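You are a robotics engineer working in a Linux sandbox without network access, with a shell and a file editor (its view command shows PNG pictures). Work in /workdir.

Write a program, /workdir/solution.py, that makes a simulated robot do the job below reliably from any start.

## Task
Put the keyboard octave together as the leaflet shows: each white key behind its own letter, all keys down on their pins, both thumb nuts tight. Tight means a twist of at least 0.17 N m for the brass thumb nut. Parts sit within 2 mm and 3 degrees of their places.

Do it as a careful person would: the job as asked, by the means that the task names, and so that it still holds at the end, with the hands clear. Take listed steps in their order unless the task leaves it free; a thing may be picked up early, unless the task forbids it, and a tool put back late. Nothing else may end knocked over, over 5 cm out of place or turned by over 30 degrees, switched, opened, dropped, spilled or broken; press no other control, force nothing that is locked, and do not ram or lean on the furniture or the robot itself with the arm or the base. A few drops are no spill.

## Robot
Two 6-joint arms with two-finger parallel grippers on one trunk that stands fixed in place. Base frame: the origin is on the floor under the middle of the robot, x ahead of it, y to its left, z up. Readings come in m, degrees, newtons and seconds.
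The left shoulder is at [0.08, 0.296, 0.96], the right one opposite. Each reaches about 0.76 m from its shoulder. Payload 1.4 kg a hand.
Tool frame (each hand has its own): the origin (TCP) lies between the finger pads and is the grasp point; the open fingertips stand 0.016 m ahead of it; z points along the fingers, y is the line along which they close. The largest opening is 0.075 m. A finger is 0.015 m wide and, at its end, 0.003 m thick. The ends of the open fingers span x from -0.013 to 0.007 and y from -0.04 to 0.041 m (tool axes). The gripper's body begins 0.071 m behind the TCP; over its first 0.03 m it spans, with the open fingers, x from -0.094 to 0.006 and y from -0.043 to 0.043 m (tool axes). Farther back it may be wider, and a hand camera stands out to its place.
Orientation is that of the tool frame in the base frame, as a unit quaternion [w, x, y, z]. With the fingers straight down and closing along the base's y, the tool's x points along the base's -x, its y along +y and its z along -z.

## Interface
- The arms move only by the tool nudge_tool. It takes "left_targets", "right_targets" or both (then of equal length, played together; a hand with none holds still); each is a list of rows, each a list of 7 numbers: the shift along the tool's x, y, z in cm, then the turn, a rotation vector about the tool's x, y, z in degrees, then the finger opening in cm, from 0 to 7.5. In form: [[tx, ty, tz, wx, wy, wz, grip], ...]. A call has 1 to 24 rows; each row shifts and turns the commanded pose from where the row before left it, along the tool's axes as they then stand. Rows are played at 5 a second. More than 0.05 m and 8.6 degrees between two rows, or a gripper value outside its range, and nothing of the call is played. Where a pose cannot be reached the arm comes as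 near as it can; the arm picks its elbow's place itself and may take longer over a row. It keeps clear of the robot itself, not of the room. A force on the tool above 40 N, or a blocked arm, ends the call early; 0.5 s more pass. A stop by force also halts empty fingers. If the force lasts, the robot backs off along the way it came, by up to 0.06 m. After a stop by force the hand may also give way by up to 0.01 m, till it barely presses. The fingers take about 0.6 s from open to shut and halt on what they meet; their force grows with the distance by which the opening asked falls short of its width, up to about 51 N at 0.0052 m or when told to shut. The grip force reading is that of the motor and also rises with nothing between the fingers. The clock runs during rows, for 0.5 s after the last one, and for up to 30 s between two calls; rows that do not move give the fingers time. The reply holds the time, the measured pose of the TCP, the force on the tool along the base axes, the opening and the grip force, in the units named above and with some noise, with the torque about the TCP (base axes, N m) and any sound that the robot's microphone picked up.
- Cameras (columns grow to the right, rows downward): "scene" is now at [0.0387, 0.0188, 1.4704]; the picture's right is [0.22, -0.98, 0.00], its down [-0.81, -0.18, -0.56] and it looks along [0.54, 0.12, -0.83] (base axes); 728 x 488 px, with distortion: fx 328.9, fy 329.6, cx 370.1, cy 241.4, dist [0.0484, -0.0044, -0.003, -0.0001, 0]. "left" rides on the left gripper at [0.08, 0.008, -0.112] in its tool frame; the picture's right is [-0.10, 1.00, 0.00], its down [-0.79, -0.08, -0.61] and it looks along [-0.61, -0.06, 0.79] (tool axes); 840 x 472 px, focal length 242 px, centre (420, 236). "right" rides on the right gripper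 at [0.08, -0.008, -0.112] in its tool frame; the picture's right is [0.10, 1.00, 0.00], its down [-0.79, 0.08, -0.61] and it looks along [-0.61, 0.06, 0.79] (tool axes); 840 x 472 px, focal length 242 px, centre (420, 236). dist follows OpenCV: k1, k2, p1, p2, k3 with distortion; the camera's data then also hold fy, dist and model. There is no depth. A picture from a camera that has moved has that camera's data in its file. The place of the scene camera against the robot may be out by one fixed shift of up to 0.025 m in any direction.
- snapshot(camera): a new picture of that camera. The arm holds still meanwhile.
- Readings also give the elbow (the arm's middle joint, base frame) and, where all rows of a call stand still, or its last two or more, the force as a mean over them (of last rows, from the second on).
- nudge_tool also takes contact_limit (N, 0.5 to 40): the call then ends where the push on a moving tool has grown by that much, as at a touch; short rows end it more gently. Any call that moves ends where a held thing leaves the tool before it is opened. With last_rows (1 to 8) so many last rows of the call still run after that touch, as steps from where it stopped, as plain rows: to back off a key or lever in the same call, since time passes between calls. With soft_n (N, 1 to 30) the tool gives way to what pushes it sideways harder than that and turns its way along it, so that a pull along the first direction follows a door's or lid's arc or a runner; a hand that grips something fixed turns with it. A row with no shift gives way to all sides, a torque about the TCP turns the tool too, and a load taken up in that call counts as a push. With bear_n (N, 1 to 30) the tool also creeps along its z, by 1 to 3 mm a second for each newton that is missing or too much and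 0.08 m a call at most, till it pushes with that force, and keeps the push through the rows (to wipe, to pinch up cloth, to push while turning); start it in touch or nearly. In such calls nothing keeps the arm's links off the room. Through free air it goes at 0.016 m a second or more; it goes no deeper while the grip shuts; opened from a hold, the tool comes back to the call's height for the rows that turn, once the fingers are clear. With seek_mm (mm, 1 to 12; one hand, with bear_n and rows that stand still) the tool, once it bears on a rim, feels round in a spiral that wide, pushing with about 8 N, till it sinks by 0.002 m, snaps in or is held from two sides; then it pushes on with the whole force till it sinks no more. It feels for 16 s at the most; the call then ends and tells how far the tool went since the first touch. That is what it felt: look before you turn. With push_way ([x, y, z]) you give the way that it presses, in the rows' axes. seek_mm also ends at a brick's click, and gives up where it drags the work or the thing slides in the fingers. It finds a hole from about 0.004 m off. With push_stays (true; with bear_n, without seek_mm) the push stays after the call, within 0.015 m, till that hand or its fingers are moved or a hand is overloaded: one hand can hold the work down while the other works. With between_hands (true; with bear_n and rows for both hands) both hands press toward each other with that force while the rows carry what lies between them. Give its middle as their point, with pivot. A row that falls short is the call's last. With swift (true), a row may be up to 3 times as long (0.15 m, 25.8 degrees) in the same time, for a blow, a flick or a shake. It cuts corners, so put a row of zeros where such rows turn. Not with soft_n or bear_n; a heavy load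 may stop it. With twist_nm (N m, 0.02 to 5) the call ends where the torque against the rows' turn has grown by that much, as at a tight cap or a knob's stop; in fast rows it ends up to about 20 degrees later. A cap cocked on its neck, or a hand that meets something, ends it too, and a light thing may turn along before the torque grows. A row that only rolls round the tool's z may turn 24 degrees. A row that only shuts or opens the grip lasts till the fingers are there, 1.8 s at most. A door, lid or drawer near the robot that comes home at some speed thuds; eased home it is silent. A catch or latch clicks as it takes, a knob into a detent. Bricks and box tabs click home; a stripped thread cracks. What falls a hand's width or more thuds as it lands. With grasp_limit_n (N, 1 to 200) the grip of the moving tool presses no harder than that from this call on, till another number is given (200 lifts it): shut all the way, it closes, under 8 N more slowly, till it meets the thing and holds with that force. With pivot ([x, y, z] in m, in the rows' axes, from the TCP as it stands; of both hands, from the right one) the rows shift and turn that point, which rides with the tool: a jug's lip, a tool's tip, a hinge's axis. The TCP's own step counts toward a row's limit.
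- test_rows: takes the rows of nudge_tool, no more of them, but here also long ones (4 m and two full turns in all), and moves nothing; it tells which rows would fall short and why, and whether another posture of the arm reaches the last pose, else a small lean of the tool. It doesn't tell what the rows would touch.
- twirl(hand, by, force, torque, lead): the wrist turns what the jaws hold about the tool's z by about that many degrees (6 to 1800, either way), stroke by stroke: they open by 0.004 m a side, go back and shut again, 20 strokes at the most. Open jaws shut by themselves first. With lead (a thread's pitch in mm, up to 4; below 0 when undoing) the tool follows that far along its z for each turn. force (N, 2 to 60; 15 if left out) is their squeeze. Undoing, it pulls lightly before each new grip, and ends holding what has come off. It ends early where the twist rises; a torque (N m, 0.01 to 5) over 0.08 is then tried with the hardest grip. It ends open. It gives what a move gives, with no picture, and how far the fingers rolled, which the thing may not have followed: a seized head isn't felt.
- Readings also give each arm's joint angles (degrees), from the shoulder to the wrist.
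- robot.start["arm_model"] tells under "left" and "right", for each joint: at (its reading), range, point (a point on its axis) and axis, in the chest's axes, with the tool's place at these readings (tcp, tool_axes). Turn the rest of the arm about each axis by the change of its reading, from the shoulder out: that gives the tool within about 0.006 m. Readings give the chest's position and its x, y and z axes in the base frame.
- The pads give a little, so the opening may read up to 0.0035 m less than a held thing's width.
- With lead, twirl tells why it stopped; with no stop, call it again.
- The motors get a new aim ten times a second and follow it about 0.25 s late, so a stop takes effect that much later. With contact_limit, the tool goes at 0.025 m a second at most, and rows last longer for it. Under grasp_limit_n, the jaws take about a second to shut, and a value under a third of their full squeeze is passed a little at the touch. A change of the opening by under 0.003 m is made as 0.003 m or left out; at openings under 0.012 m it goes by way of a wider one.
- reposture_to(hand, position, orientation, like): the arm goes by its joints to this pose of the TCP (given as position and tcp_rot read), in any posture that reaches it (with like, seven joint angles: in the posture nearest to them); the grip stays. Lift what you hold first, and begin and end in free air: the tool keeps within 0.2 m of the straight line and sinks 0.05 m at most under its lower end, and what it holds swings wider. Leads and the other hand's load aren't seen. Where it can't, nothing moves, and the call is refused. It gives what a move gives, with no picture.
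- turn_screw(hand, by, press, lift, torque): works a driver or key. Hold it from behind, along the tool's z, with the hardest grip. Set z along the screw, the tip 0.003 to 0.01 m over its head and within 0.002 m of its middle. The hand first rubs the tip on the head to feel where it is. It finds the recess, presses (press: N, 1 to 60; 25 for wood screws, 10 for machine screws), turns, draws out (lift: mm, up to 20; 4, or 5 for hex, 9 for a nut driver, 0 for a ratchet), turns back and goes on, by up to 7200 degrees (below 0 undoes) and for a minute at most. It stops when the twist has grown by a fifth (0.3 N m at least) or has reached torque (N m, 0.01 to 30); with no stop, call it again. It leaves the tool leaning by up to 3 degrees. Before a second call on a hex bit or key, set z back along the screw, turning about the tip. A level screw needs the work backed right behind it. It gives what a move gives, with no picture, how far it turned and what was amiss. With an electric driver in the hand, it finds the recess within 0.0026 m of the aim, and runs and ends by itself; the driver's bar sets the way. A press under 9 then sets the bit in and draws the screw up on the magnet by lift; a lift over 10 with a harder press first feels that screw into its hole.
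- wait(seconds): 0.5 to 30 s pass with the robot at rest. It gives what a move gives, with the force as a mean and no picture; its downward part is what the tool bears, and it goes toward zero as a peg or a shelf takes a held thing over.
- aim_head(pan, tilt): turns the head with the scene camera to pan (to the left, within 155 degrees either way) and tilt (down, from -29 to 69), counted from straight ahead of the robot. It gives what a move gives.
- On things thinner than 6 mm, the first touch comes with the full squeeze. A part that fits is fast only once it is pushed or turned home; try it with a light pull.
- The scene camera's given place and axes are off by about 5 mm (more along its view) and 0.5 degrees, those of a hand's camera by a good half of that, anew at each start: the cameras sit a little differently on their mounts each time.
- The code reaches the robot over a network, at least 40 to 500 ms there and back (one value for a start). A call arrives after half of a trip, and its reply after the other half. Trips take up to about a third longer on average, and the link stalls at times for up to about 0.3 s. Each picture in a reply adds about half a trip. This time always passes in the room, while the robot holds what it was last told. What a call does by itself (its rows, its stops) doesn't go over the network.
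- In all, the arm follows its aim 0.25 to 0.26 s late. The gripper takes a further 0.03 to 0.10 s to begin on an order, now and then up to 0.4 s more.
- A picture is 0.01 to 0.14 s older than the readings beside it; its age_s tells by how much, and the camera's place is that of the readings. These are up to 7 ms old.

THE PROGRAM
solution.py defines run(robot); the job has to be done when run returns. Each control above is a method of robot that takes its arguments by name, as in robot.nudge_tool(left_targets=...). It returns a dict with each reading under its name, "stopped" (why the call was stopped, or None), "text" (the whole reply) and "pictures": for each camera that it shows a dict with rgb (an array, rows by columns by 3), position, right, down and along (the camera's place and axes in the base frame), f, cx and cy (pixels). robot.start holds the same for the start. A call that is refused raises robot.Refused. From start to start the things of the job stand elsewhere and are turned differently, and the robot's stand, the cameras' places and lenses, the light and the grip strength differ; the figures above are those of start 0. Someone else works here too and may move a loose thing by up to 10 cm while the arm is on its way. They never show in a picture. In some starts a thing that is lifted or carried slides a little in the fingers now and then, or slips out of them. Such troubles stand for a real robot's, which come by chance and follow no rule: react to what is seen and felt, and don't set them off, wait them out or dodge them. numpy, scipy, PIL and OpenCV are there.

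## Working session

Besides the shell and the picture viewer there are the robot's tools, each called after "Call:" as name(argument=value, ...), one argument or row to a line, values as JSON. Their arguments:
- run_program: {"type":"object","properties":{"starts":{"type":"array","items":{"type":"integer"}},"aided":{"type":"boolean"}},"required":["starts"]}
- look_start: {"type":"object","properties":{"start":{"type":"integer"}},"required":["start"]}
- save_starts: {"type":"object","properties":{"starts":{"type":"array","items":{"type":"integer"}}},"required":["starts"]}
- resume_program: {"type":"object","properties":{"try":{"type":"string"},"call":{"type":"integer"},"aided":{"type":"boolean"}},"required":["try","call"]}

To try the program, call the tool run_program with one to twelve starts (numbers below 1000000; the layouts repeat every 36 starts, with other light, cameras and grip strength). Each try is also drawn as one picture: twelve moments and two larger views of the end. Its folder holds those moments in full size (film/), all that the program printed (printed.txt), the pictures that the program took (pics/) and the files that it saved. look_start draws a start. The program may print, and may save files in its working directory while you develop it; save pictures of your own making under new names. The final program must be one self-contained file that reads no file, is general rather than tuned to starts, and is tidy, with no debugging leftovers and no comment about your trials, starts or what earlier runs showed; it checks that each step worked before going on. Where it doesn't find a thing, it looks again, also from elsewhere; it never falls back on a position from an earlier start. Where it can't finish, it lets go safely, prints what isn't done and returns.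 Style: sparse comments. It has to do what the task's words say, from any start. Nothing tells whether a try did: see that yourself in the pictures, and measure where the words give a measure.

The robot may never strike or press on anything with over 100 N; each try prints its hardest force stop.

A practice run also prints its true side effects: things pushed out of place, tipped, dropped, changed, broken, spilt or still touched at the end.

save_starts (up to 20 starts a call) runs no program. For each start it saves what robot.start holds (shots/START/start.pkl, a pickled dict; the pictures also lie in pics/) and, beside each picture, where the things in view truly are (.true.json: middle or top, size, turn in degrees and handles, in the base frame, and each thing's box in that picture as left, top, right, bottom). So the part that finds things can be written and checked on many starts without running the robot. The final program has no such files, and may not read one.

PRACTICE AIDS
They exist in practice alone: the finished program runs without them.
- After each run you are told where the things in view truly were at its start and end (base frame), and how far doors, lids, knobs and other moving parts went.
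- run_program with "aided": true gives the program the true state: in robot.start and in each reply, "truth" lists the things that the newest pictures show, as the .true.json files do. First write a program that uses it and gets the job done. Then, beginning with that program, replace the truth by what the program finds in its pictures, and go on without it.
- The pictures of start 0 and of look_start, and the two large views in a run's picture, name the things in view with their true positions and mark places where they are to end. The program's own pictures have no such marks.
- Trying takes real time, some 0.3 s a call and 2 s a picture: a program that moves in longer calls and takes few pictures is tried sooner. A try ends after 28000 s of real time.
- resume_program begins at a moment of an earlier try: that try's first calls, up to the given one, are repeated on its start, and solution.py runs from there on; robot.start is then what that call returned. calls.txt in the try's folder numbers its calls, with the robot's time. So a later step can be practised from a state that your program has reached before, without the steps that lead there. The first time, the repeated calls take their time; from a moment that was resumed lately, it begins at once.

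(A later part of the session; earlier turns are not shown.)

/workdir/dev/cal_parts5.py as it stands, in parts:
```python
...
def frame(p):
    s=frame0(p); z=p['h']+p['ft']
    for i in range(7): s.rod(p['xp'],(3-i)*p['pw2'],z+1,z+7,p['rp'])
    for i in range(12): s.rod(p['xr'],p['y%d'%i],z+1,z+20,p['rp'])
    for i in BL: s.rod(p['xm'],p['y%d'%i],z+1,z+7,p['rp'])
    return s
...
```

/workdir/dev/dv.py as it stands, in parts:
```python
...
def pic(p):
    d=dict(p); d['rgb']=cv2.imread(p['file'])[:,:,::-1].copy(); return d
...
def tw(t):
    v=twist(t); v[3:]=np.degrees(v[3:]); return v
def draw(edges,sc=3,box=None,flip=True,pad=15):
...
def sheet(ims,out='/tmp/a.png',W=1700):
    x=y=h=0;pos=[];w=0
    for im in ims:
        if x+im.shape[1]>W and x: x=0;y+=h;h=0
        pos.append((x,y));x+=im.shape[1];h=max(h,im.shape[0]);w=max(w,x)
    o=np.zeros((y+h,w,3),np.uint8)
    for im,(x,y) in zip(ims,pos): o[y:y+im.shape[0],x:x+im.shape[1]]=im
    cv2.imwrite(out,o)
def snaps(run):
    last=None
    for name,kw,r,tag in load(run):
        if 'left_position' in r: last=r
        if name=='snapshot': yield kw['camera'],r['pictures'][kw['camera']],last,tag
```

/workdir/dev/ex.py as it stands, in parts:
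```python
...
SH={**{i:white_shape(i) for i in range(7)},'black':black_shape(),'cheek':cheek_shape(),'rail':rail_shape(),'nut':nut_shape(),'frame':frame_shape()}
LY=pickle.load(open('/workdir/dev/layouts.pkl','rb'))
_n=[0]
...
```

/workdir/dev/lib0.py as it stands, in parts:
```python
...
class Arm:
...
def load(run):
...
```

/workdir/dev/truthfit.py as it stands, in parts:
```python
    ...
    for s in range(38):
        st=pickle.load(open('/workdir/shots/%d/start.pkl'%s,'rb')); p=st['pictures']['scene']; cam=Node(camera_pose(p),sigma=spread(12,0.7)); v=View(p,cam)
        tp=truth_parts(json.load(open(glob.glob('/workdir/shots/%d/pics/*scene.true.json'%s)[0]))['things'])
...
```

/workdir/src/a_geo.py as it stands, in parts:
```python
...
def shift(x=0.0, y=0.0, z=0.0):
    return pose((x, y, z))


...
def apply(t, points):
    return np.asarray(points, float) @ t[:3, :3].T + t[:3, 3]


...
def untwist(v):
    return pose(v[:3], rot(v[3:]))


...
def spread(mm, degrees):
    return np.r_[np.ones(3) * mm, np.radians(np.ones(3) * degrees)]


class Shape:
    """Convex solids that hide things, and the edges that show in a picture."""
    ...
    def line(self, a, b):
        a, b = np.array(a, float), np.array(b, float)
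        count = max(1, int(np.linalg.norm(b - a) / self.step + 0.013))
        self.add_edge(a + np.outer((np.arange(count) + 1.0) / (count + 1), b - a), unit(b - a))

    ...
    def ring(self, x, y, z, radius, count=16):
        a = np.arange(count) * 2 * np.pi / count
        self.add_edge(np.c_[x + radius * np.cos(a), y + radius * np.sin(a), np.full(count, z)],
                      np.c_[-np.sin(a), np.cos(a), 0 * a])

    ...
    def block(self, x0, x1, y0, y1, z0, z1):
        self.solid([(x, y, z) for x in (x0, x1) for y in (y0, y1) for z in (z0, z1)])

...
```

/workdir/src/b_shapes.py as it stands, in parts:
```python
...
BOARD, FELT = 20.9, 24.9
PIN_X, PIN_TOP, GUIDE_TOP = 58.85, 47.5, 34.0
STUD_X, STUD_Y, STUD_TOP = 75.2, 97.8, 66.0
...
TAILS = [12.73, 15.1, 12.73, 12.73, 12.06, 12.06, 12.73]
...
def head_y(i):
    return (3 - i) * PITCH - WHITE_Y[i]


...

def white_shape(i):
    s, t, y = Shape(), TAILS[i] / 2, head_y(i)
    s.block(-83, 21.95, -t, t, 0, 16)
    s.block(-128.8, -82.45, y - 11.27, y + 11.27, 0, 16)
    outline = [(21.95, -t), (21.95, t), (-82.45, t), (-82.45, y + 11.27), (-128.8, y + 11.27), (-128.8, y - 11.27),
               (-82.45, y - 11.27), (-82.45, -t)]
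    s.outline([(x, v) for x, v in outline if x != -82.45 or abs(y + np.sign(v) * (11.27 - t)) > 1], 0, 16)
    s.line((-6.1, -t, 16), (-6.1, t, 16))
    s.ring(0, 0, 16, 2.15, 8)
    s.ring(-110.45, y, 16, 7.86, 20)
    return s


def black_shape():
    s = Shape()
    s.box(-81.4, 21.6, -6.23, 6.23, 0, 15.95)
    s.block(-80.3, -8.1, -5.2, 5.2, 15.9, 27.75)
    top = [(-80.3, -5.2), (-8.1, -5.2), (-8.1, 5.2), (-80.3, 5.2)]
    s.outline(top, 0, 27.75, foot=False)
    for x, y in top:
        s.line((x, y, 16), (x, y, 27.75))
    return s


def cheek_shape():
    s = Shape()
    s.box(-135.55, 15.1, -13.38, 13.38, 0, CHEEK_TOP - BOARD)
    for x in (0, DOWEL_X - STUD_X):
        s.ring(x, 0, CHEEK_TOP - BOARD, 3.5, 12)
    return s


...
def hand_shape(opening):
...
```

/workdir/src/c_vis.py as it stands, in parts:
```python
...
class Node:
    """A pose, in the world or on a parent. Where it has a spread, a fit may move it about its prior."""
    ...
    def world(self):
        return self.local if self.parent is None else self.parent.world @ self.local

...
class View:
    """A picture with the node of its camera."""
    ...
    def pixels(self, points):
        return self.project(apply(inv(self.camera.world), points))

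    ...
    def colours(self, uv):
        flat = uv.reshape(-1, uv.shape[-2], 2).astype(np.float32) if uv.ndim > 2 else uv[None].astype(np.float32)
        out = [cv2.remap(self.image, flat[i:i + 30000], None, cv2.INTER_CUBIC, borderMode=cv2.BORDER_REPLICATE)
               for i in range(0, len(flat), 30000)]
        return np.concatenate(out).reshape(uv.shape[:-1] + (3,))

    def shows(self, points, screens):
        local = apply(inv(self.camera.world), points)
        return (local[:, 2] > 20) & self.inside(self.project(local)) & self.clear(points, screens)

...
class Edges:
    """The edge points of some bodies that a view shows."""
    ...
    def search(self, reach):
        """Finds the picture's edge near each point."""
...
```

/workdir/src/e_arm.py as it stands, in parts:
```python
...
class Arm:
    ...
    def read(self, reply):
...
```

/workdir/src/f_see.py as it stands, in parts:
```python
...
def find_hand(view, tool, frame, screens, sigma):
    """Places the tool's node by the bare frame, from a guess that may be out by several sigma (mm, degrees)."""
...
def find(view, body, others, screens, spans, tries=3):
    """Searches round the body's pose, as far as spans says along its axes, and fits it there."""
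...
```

View /tmp/a.png

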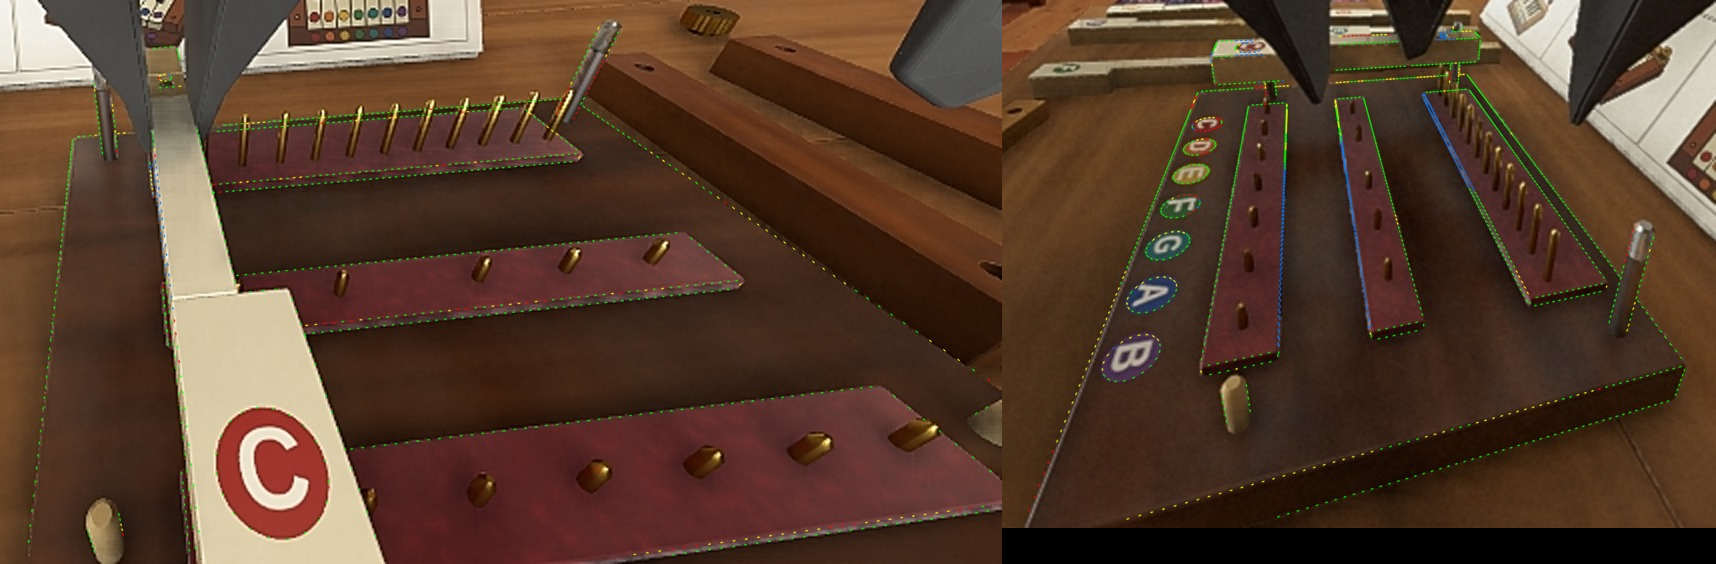

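```bash
cd /workdir && cat > /tmp/v.py <<'E'
exec(open('/workdir/dev/ex.py').read())
import os
d='/workdir/runs/011_start5/'
ims=[]
for n in ('d012_sB','d018_sB','d020_sB','d022_sB'):
    im=cv2.imread(d+n+'.jpg'); ims.append(cv2.resize(im[:190,170:560],None,fx=2.4,fy=2.4,interpolation=cv2.INTER_CUBIC))
ims.append(cv2.imread(d+'d023_end.jpg')[:,:1000]); ims.append(cv2.imread(d+'d048_end.jpg')[:,:850])
sheet(ims,W=1900)
E
python3 /tmp/v.py; cat dev/cal_pins.py
```

```text
src=open('/workdir/dev/cal_parts.py').read(); exec(src[:src.index("if __name__")])
P,cams,bs,MT=pickle.load(open('/workdir/dev/parts7e.pkl','rb'))
F=bs[-1][1]
PIN=[75.74,62.07,47.2,32.33,18.66,4.94,-8.73,-22.07,-35.4,-48.73,-62.07,-75.74]
groups={'rear':[(58.85,y) for y in PIN],'mid':[(1.66,PIN[i]) for i in BL],'front':[(-46.4,(3-i)*23.6) for i in range(7)],'dowel':[(-45.4,97.8),(-45.4,-97.8)],'stud':[(75.2,97.8),(75.2,-97.8)]}
out=[]
for g,pins in groups.items():
    rows=[]; acc=0; n=0; acc2=0
    for T,(h,p,r) in cams:
        v=View(pic(p),Node(T)); eye=apply(inv(F),T[:3,3]); scr=[Node(inv(MT[h]),hand(75),v.camera,margin=3)]
        for x,y in pins:
            w=apply(F,[[x,y,30],[x,y,55]]); loc=apply(inv(T),w)
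            d=eye-[x,y,30]; el=np.degrees(np.arctan2(d[2],np.hypot(*d[:2])))
            if not(20<loc[0,2]<230 and v.inside(v.pixels(w),20).all() and v.clear(w,scr).all() and el<55): continue
            a=unit(np.array([-d[1],d[0],0])); s=np.arange(-6,6.01,0.1); z=np.arange(72,19,-0.1)
            pts=np.array([x,y,0])+s[None,:,None]*a+z[:,None,None]*UP
            c=v.colours(v.pixels(apply(F,pts))); acc=acc+c; n+=1
            ch=(c[...,1]-c[...,2])/(c.sum(2)+20); prof=ch[(z>26)&(z<29.5)].mean(0); base=np.median(np.r_[prof[20:30],prof[-30:-20]]); m=np.clip((prof-base)/(prof[45:75].max()-base)*2,0,1)[25:-25]
            rows.append((a[0],a[1],(m*s[25:-25]).sum()/m.sum(),m.sum()*0.1))
    rows=np.array(rows); sol=np.linalg.lstsq(rows[:,:2],rows[:,2],rcond=None)[0]
    for it in range(5):
        e=rows[:,2]-rows[:,:2]@sol; w=1/(1+(e/0.3)**2); sol=np.linalg.lstsq(rows[:,:2]*w[:,None],rows[:,2]*w,rcond=None)[0]
    print(g,n,'offset',sol,'width',np.median(rows[:,3]),'res',np.median(np.abs(e)))
    im=np.clip(255*(acc/n/255).clip(0,1)**0.7,0,255).astype(np.uint8)[:,:,::-1].copy()
    for zz in range(20,72,5): cv2.line(im,(0,int((72-zz)*10)),(8,int((72-zz)*10)),(255,255,255)); cv2.putText(im,str(zz),(10,int((72-zz)*10)+4),0,0.35,(255,255,255))
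    out.append(cv2.resize(im,None,fx=1.5,fy=1.5))
sheet(out)
```

View /tmp/a.png

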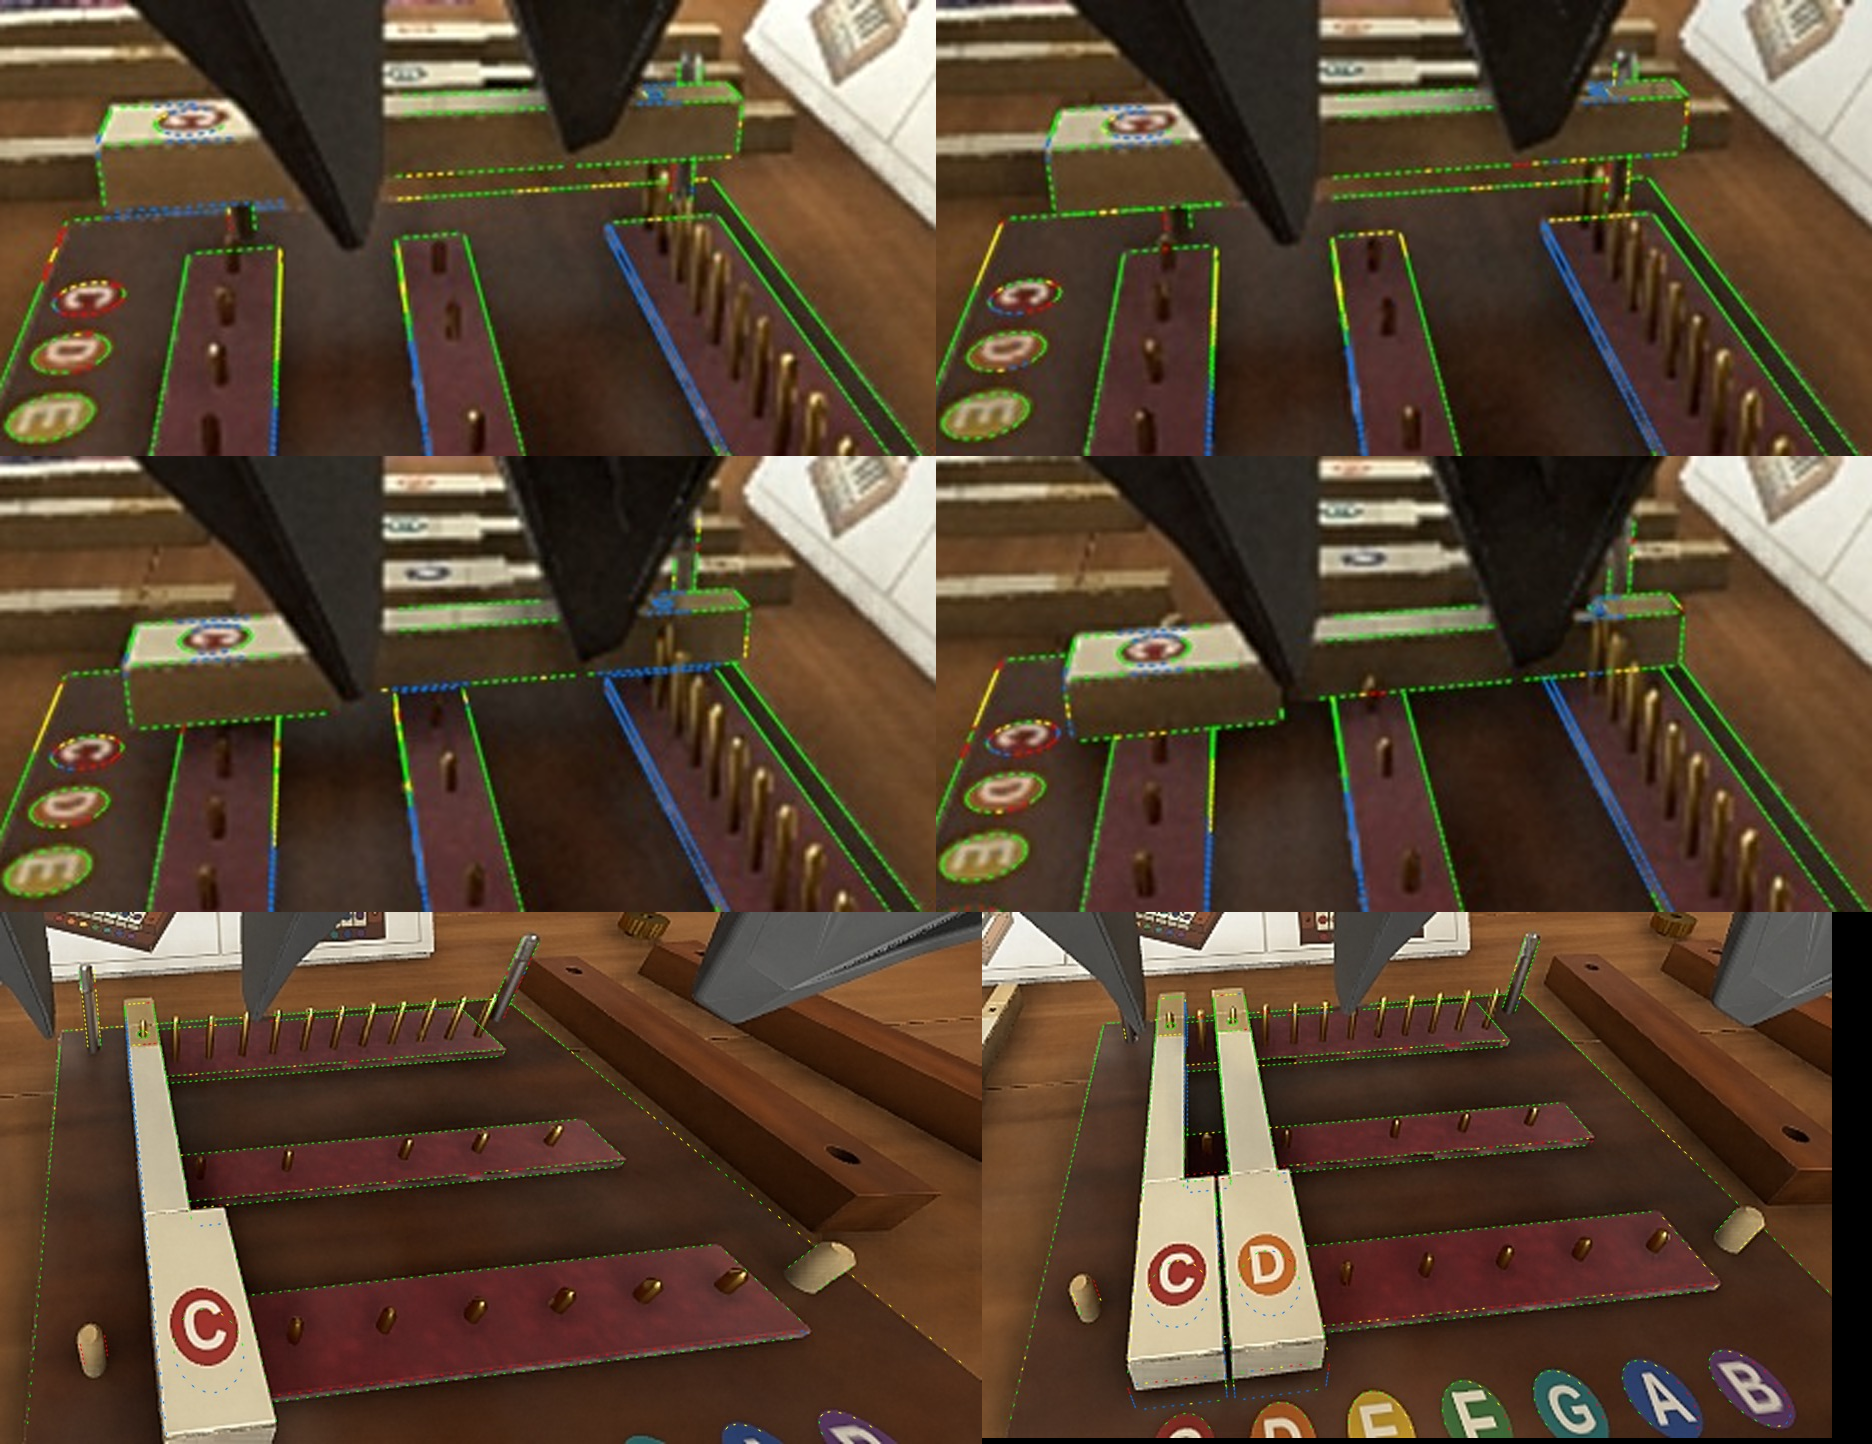

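```bash
cd /workdir && cat > /tmp/v.py <<'E'
exec(open('/workdir/dev/ex.py').read())
L=load(11)
class R: start=L[0][2]
S=list(snaps(11)); ims=[]
PIN=sorted(WHITE_Y+BLACK_Y)
for h,mt,idx in (('right',[81.14,-6.92,-110.02,-30.39,-28.07,81.42],(0,1,6)),('left',[81.36,10.37,-112.2,-28.4,-31.02,91.71],(1,4))):
  A=Arm(R,h); A.mount=untwist(np.r_[mt[:3],np.radians(mt[3:])]); SS=[s for s in S if s[0]==h]
  for i in idx:
    _,p,r,tag=SS[i]; A.read(r); frame=Node(LY[5][1],SH['frame'])
    tool=Node(A.pose,sigma=spread(20,4)); v=View(pic(p),Node(A.mount,parent=tool)); hand=Node(EYE,hand_shape(A.opening),tool,margin=1.5)
    find_hand(v,tool,frame,[hand],(8,3.2)); fit([(v,[frame],[hand])],(2,1.5,1.5)); print(frame.score)
    uv=v.pixels(apply(frame.world,[[60,y,z] for y in (-80,-20) for z in (20,50)])); lo=(uv.min(0)-12).astype(int).clip(0); hi=(uv.max(0)+12).astype(int); sc=6
    im=cv2.resize(v.rgb[lo[1]:hi[1],lo[0]:hi[0],::-1],None,fx=sc,fy=sc,interpolation=cv2.INTER_CUBIC).copy(); im=(255*(im/255.)**.7).astype(np.uint8)
    for X,col in((58.85,(0,255,0)),(62.4,(255,255,0))):
        for y in PIN:
            for z in (24.9,47.5):
                q=(v.pixels(apply(frame.world,[[X,y,z]]))[0]+.5-lo)*sc-.5; cv2.circle(im,tuple(q.round().astype(int)),2,col,-1)
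    ims.append(im[::-1,::-1].copy())
sheet(ims,W=1900)
E
OMP_NUM_THREADS=1 python3 /tmp/v.py
```

```text
0.8945331477273847
0.9392083873359814
0.9112195497603689
0.9329054826731528
0.9189256414170518
```

View /tmp/a.png

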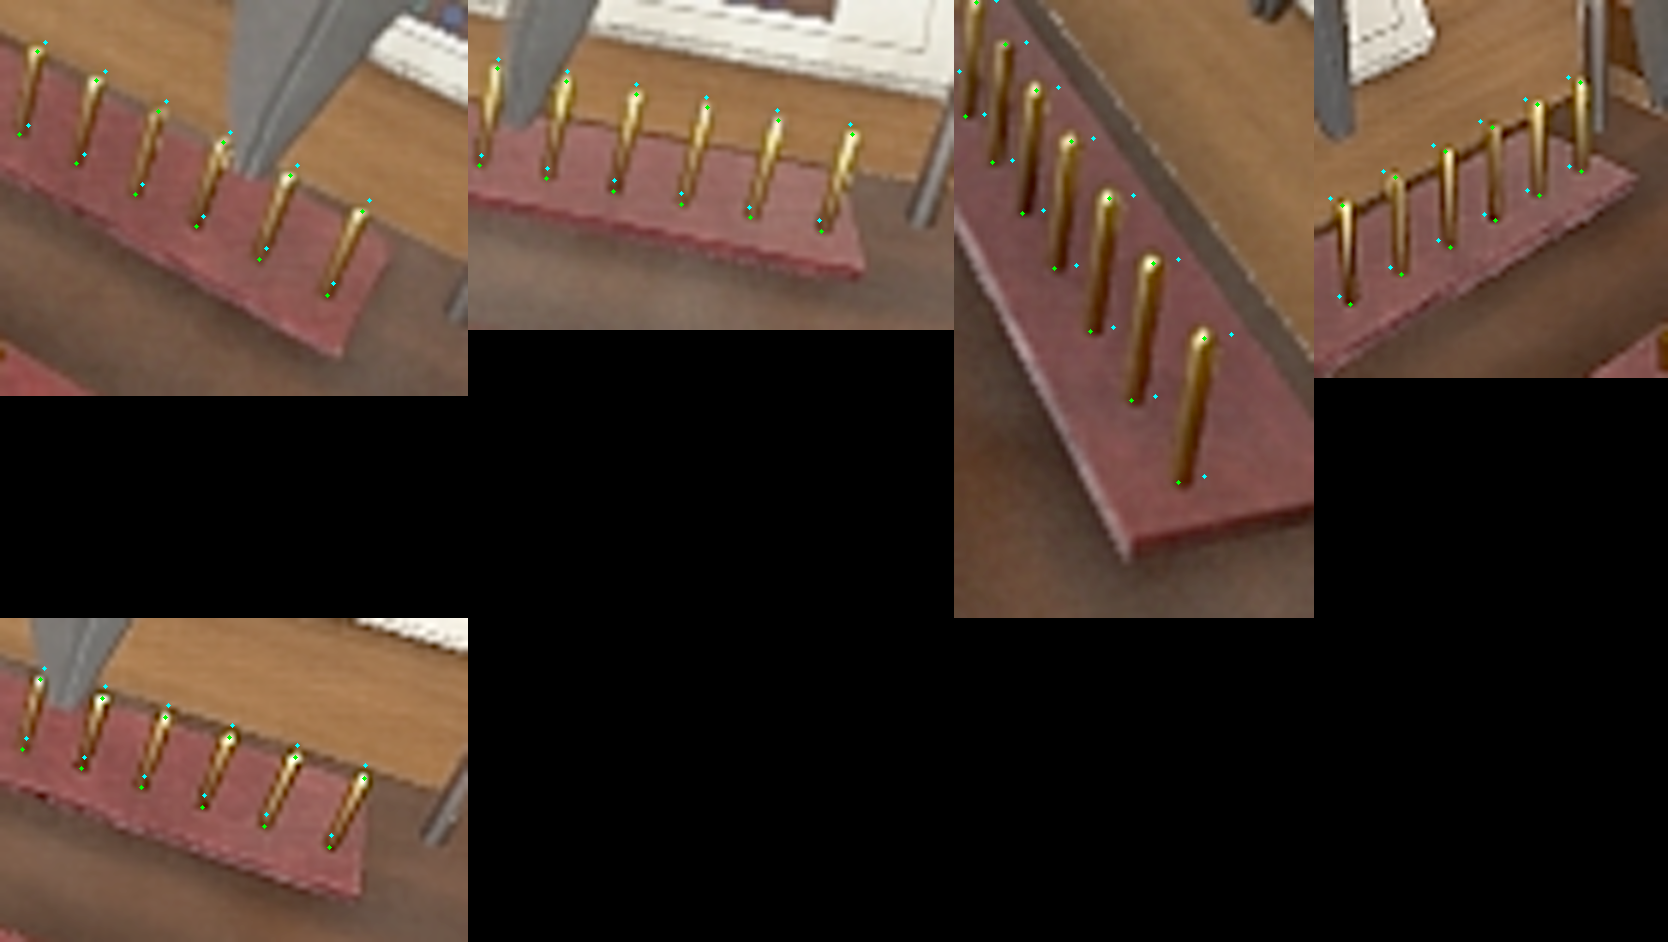

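```bash
cd /workdir && cat > /tmp/v.py <<'E'
exec(open('/workdir/dev/ex.py').read())
L=load(11)
class R: start=L[0][2]
S=list(snaps(11)); ims=[]
A=Arm(R,'left'); mt=[81.36,10.37,-112.2,-28.4,-31.02,91.71]; A.mount=untwist(np.r_[mt[:3],np.radians(mt[3:])]); SS=[s for s in S if s[0]=='left']
A.offsets=np.array([-0.98,-0.17,0.09,-4.29,-2.7,0.97]); A.base=untwist(np.r_[-14.83,3.36,0.04,np.radians([0.25,-0.17,0.18])])
ends=[i for i,s in enumerate(SS) if 0.055<s[2]['left_opening']<0.065 and s[2]['left_position'][1]<0.25 and i>6]; print(ends)
_,p,r,tag=SS[ends[1]]; A.read(r); frame=Node(LY[5][1],SH['frame'])
tool=Node(A.pose,sigma=spread(2,.4)); v=View(pic(p),Node(A.mount,parent=tool)); hand=Node(EYE,hand_shape(A.opening),tool,margin=1.5)
ks=[Node(shift(PIN_X+3.5,WHITE_Y[i],FELT),SH[i],frame,np.r_[2,1,.3,np.radians([.3,.3,1])]) for i in (0,1)]
fit([(v,[frame]+ks,[hand])],(5,3,2,1.5,1.5)); print(frame.score,[(k.score,tw(k.local)) for k in ks])
uv=v.pixels(apply(frame.world,[[x,y,z] for x in (40,85) for y in (35,90) for z in (40,50)])); box=np.r_[uv.min(0)-6,uv.max(0)+6].astype(int)
e=Edges(v,[frame]+ks,[hand]); e.search(1.5); ims=[draw(e,9,box), cv2.resize(v.rgb[box[1]:box[3],box[0]:box[2],::-1],None,fx=9,fy=9,interpolation=cv2.INTER_CUBIC)[::-1,::-1]]
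for i in (6,7):
    _,p,r,tag=SS[i]; A.read(r); tool=Node(A.pose); v=View(pic(p),Node(A.mount,parent=tool)); hand=Node(EYE,hand_shape(A.opening),tool,margin=1.5)
    k=Node(LY[5][2][0][1],SH[0],sigma=np.r_[8,8,2.5,np.radians([.4,.4,8])]); find(v,k,[],[hand],[(10,1),(10,1),(0,0),(0,0),(0,0),(6,1)])
    uv=v.pixels(apply(k.world,[[x,y,z] for x in (-15,22) for y in (-8,8) for z in (0,16)])); box=np.r_[uv.min(0)-6,uv.max(0)+6].astype(int)
    e=Edges(v,[k],[hand]); e.search(1.5); ims+=[draw(e,9,box), cv2.resize(v.rgb[box[1]:box[3],box[0]:box[2],::-1],None,fx=9,fy=9,interpolation=cv2.INTER_CUBIC)[::-1,::-1]]
sheet(ims,W=1900)
E
OMP_NUM_THREADS=1 python3 /tmp/v.py
```

```text
[19, 34, 48]
0.9103015129714643 [(np.float64(0.9802705319127121), array([62.41, 76.34, 24.97, -0.  ,  0.14, -0.06])), (np.float64(0.9891083219070989), array([62.58, 48.21, 24.97, -0.03,  0.15,  0.48]))]
```

View /tmp/a.png

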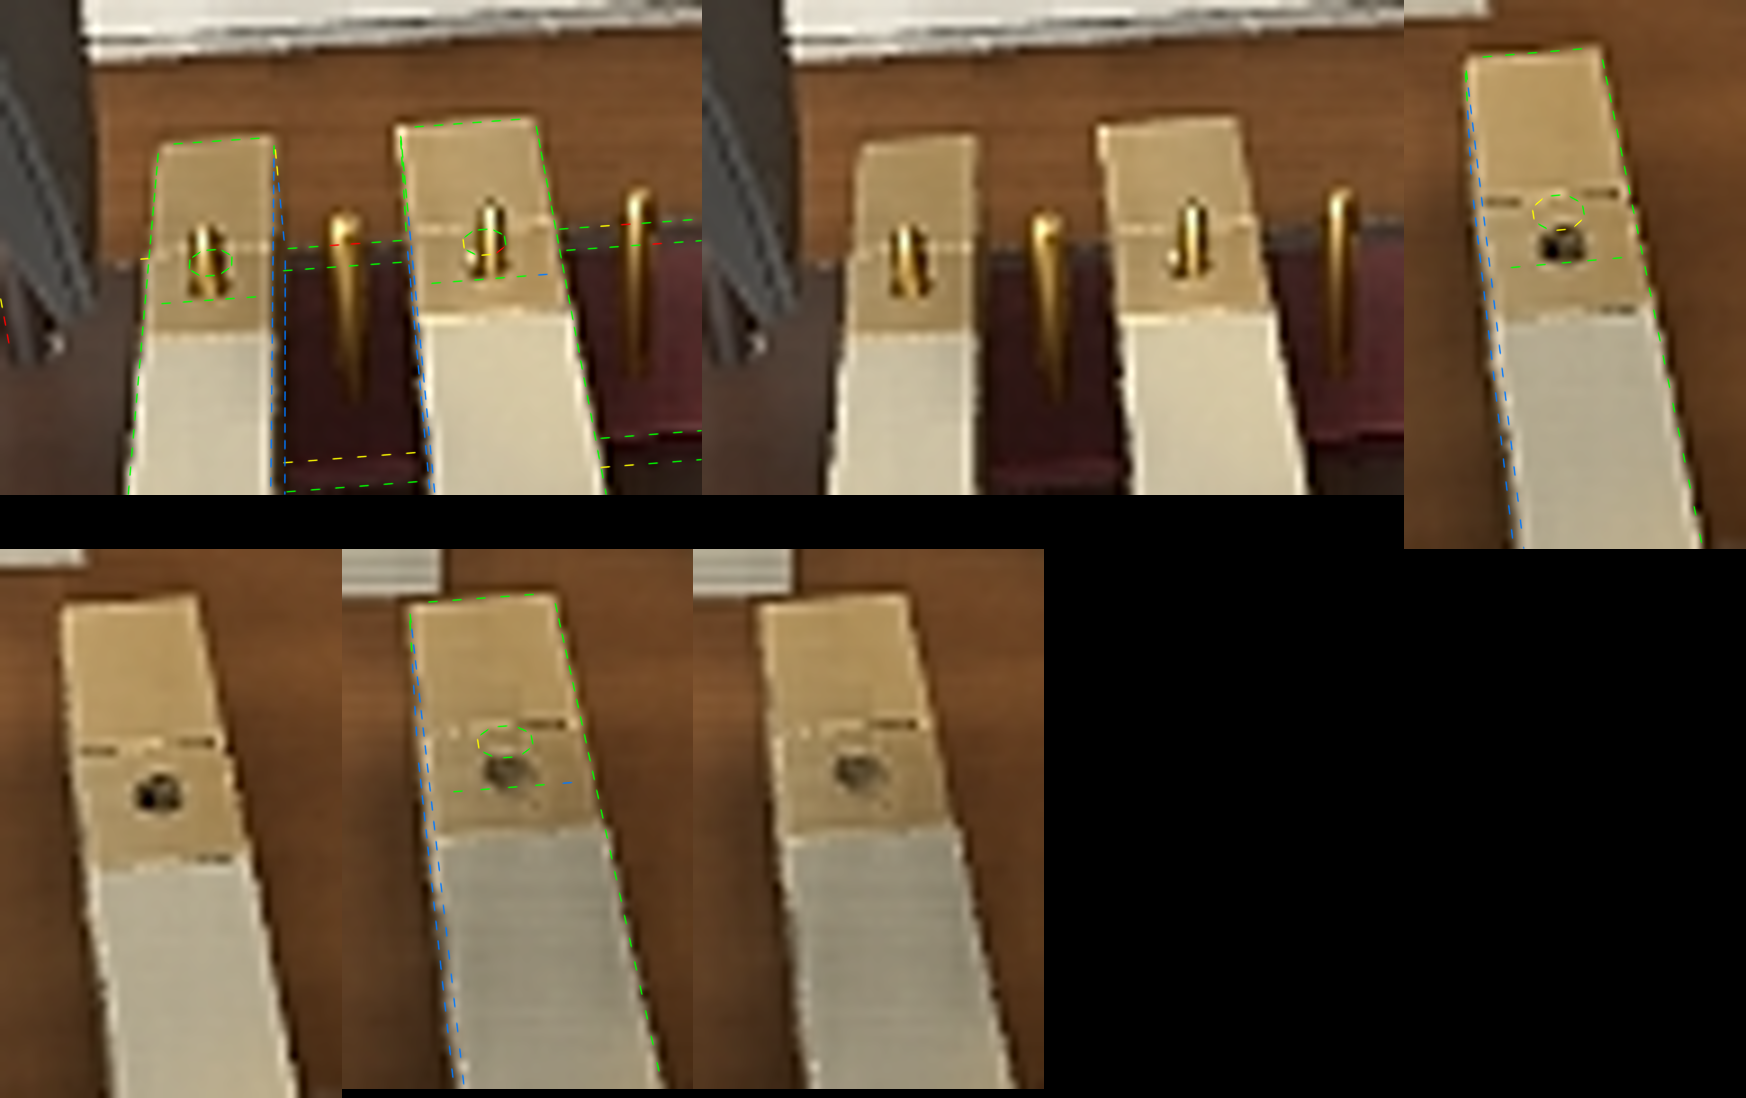

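```bash
cd /workdir && cat > /tmp/v.py <<'E'
exec(open('/workdir/dev/ex.py').read())
P,cams,bs,MT=pickle.load(open('/workdir/dev/parts7e.pkl','rb'))
print([b[0] for b in bs])
V=[(View(pic(p),Node(T)),h) for T,(h,p,r) in cams]
def kind(n):
    n=str(n)
    for k in('black','cheek','rail','nut','frame'):
        if k in n: return k
    return int(n[-1]) if n[-1].isdigit() else 'CDEFGAB'.index(n[-1])
bodies=[(kind(b[0]),b[1]) for b in bs]
out=[]
for name,sel,x0,z in (('white',range(7),0,16),('black',['black'],0,15.95),('cheek',['cheek'],0,21.4),('cheekF',['cheek'],-120.6,21.4),('rail',['rail'],97.8,12),('rail-',['rail'],-97.8,12)):
    acc=0;n=0
    for k,T in bodies:
        if k not in sel: continue
        for v,h in V:
            b=Node(T,SH[k],sigma=spread(1,.3)); scr=[Node(inv(MT[h]),hand_shape(75),v.camera,margin=3)]
            w=apply(T,[[x0,0,z+.2],[x0+10,0,z+.2],[x0-5,0,z+.2]]); d=v.camera.world[:3,3]-w[0]
            if np.linalg.norm(d)>260 or d[2]/np.linalg.norm(d)<.6 or not v.shows(w,scr).all(): continue
            fit([(v,[b],scr)],(2,1.5))
            if b.score<.8: continue
            x,y=np.meshgrid(np.arange(-18,28.01,.1),np.arange(-14,14.01,.1)); c=v.colours(v.pixels(apply(b.world,np.stack([x+x0,y,0*x+z],-1)))); acc=acc+c/c[100:180,100:300].mean();n+=1
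    im=np.clip(acc/n*120,0,255).astype(np.uint8)[:,:,::-1].copy(); g=(acc/n).mean(2)
    sub=g[100:180,100:240]; m=np.clip((np.median(sub)-sub)/(np.median(sub)-sub.min())-.35,0,.3); ys,xs=np.mgrid[100:180,100:240]
    print(name,n,'hole',(m*xs).sum()/m.sum()*.1-18,(m*ys).sum()/m.sum()*.1-14,'dia',2*np.sqrt(m.sum()/.3*.01/np.pi), 'edge',np.argmin(np.gradient(g[110:170,:110].mean(0)))*.1-18)
    for t in range(-15,28,5): cv2.line(im,(int((t+18)*10),0),(int((t+18)*10),20 if t else 280),(0,255,0))
    out.append(im)
sheet(out,W=1400)
E
OMP_NUM_THREADS=1 python3 /tmp/v.py
```

```text
[0, 1, 2, 3, 4, 5, 6, 'black', 'black', 'black', 'black', 'black', 'cheek', 'cheek', 'rail', 'nut', 'frame']
white 73 hole -4.325226493065406 0.014870259480867176 dia 3.85066 edge -12.6
black 57 hole -4.700425885225306 0.026637917993529214 dia 3.9064856 edge -7.1
cheek 14 hole -0.1439406113523205 0.014341301272658313 dia 6.619471 edge -13.8
cheekF 37 hole -0.05516759885596656 -0.023393109447260585 dia 6.837799 edge -14.2Traceback (most recent call last):
  File "/tmp/v.py", line 23, in <module>
    im=np.clip(acc/n*120,0,255).astype(np.uint8)[:,:,::-1].copy(); g=(acc/n).mean(2)
               ~~~^~
ZeroDivisionError: division by zero
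```

View /tmp/a.png

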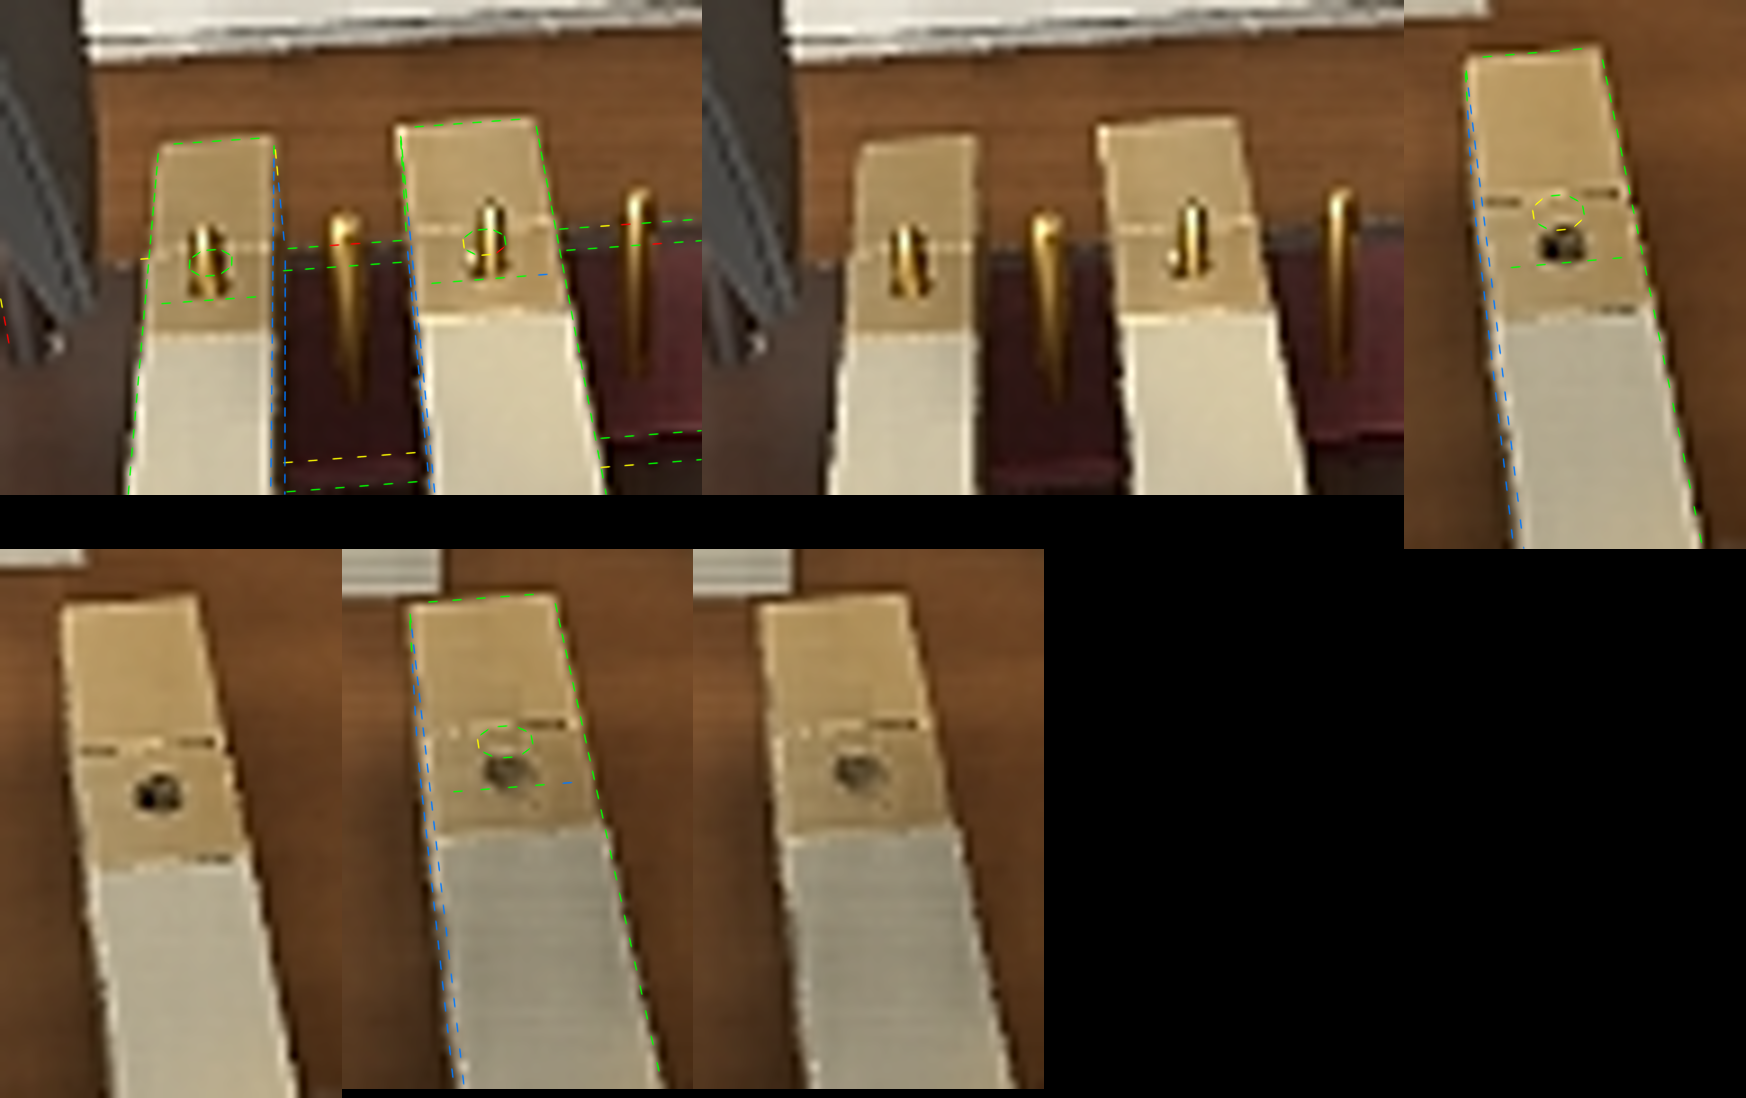

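```bash
cd /workdir && python3 - <<'E'
s=open('src/b_shapes.py').read()
a=s.index('def white_shape'); b=s.index('def cheek_shape')
s=s[:a]+'''def white_shape(i):
    s, t, y = Shape(), TAILS[i] / 2, head_y(i)
    s.block(-78.7, 26.25, -t, t, 0, 16)
    s.block(-124.5, -78.15, y - 11.27, y + 11.27, 0, 16)
    outline = [(26.25, -t), (26.25, t), (-78.15, t), (-78.15, y + 11.27), (-124.5, y + 11.27), (-124.5, y - 11.27),
               (-78.15, y - 11.27), (-78.15, -t)]
    s.outline([(x, v) for x, v in outline if x != -78.15 or abs(y + np.sign(v) * (11.27 - t)) > 1], 0, 16)
    s.line((-8.2, -t, 16), (-8.2, t, 16))
    s.ring(0, 0, 16, 2.05, 8)
    s.ring(DOT_X, y, 16, 7.86, 20)
    return s


def black_shape():
    s = Shape()
    s.box(-76.8, 26.2, -6.23, 6.23, 0, 15.95)
    s.block(-75.7, -3.5, -5.2, 5.2, 15.9, 27.75)
    top = [(-75.7, -5.2), (-3.5, -5.2), (-3.5, 5.2), (-75.7, 5.2)]
    s.outline(top, 0, 27.75, foot=False)
    for x, y in top:
        s.line((x, y, 16), (x, y, 27.75))
    return s


'''+s[b:]
s=s.replace('PIN_X, PIN_TOP, GUIDE_TOP = 58.85, 47.5, 34.0','PIN_X, PIN_TOP, GUIDE_TOP = 58.85, 48.3, 34.5\nDOT_X = -106.15')
open('src/b_shapes.py','w').write(s)
import pickle,numpy as np
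LY=pickle.load(open('dev/layouts.pkl','rb'))
def sh(x): T=np.eye(4); T[0,3]=x; return T
LY={s:(c,F,[(k,T@sh(-4.6 if k=='black' else -4.3 if k in range(7) else 0)) for k,T in tp]) for s,(c,F,tp) in LY.items()}
pickle.dump(LY,open('dev/layouts.pkl','wb'))
t=open('dev/truthfit.py').read().replace('-53.4','-49.1').replace('-29.9','-25.3'); open('dev/truthfit.py','w').write(t)
E
cat > /tmp/v.py <<'E'
exec(open('/workdir/dev/ex.py').read())
ims=[]
for s in range(36):
    st=pickle.load(open('/workdir/shots/%d/start.pkl'%s,'rb')); c,F,tp=LY[s]; v=View(st['pictures']['scene'],Node(c)); k=3.4
    y,x=np.meshgrid(np.arange(480,-640,-k),np.arange(330,-300,-k)); im=np.clip(v.colours(v.pixels(np.stack([x+F[0,3],y+F[1,3],0*x+745],-1))),0,255)[:,:,::-1]
    im=(255*(im/255)**.75).astype(np.uint8).copy()
    px=lambda P: np.c_[(480-(P[:,1]-F[1,3]))/k,(330-(P[:,0]-F[0,3]))/k]
    for kk,T in tp:
        for cs in SH[kk].corners: cv2.polylines(im,[cv2.convexHull((px(apply(T,cs))*16).astype(np.int32))],True,(0,255,0) if kk=='cheek' else (255,255,0),1,cv2.LINE_AA,4)
    cv2.putText(im,'%d (%d,%d)'%(s,F[0,3],F[1,3]),(2,180),0,.45,(255,255,255),1); ims.append(im)
sheet(ims,W=2000)
E
OMP_NUM_THREADS=1 python3 /tmp/v.py
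```

```text
(no output)
```

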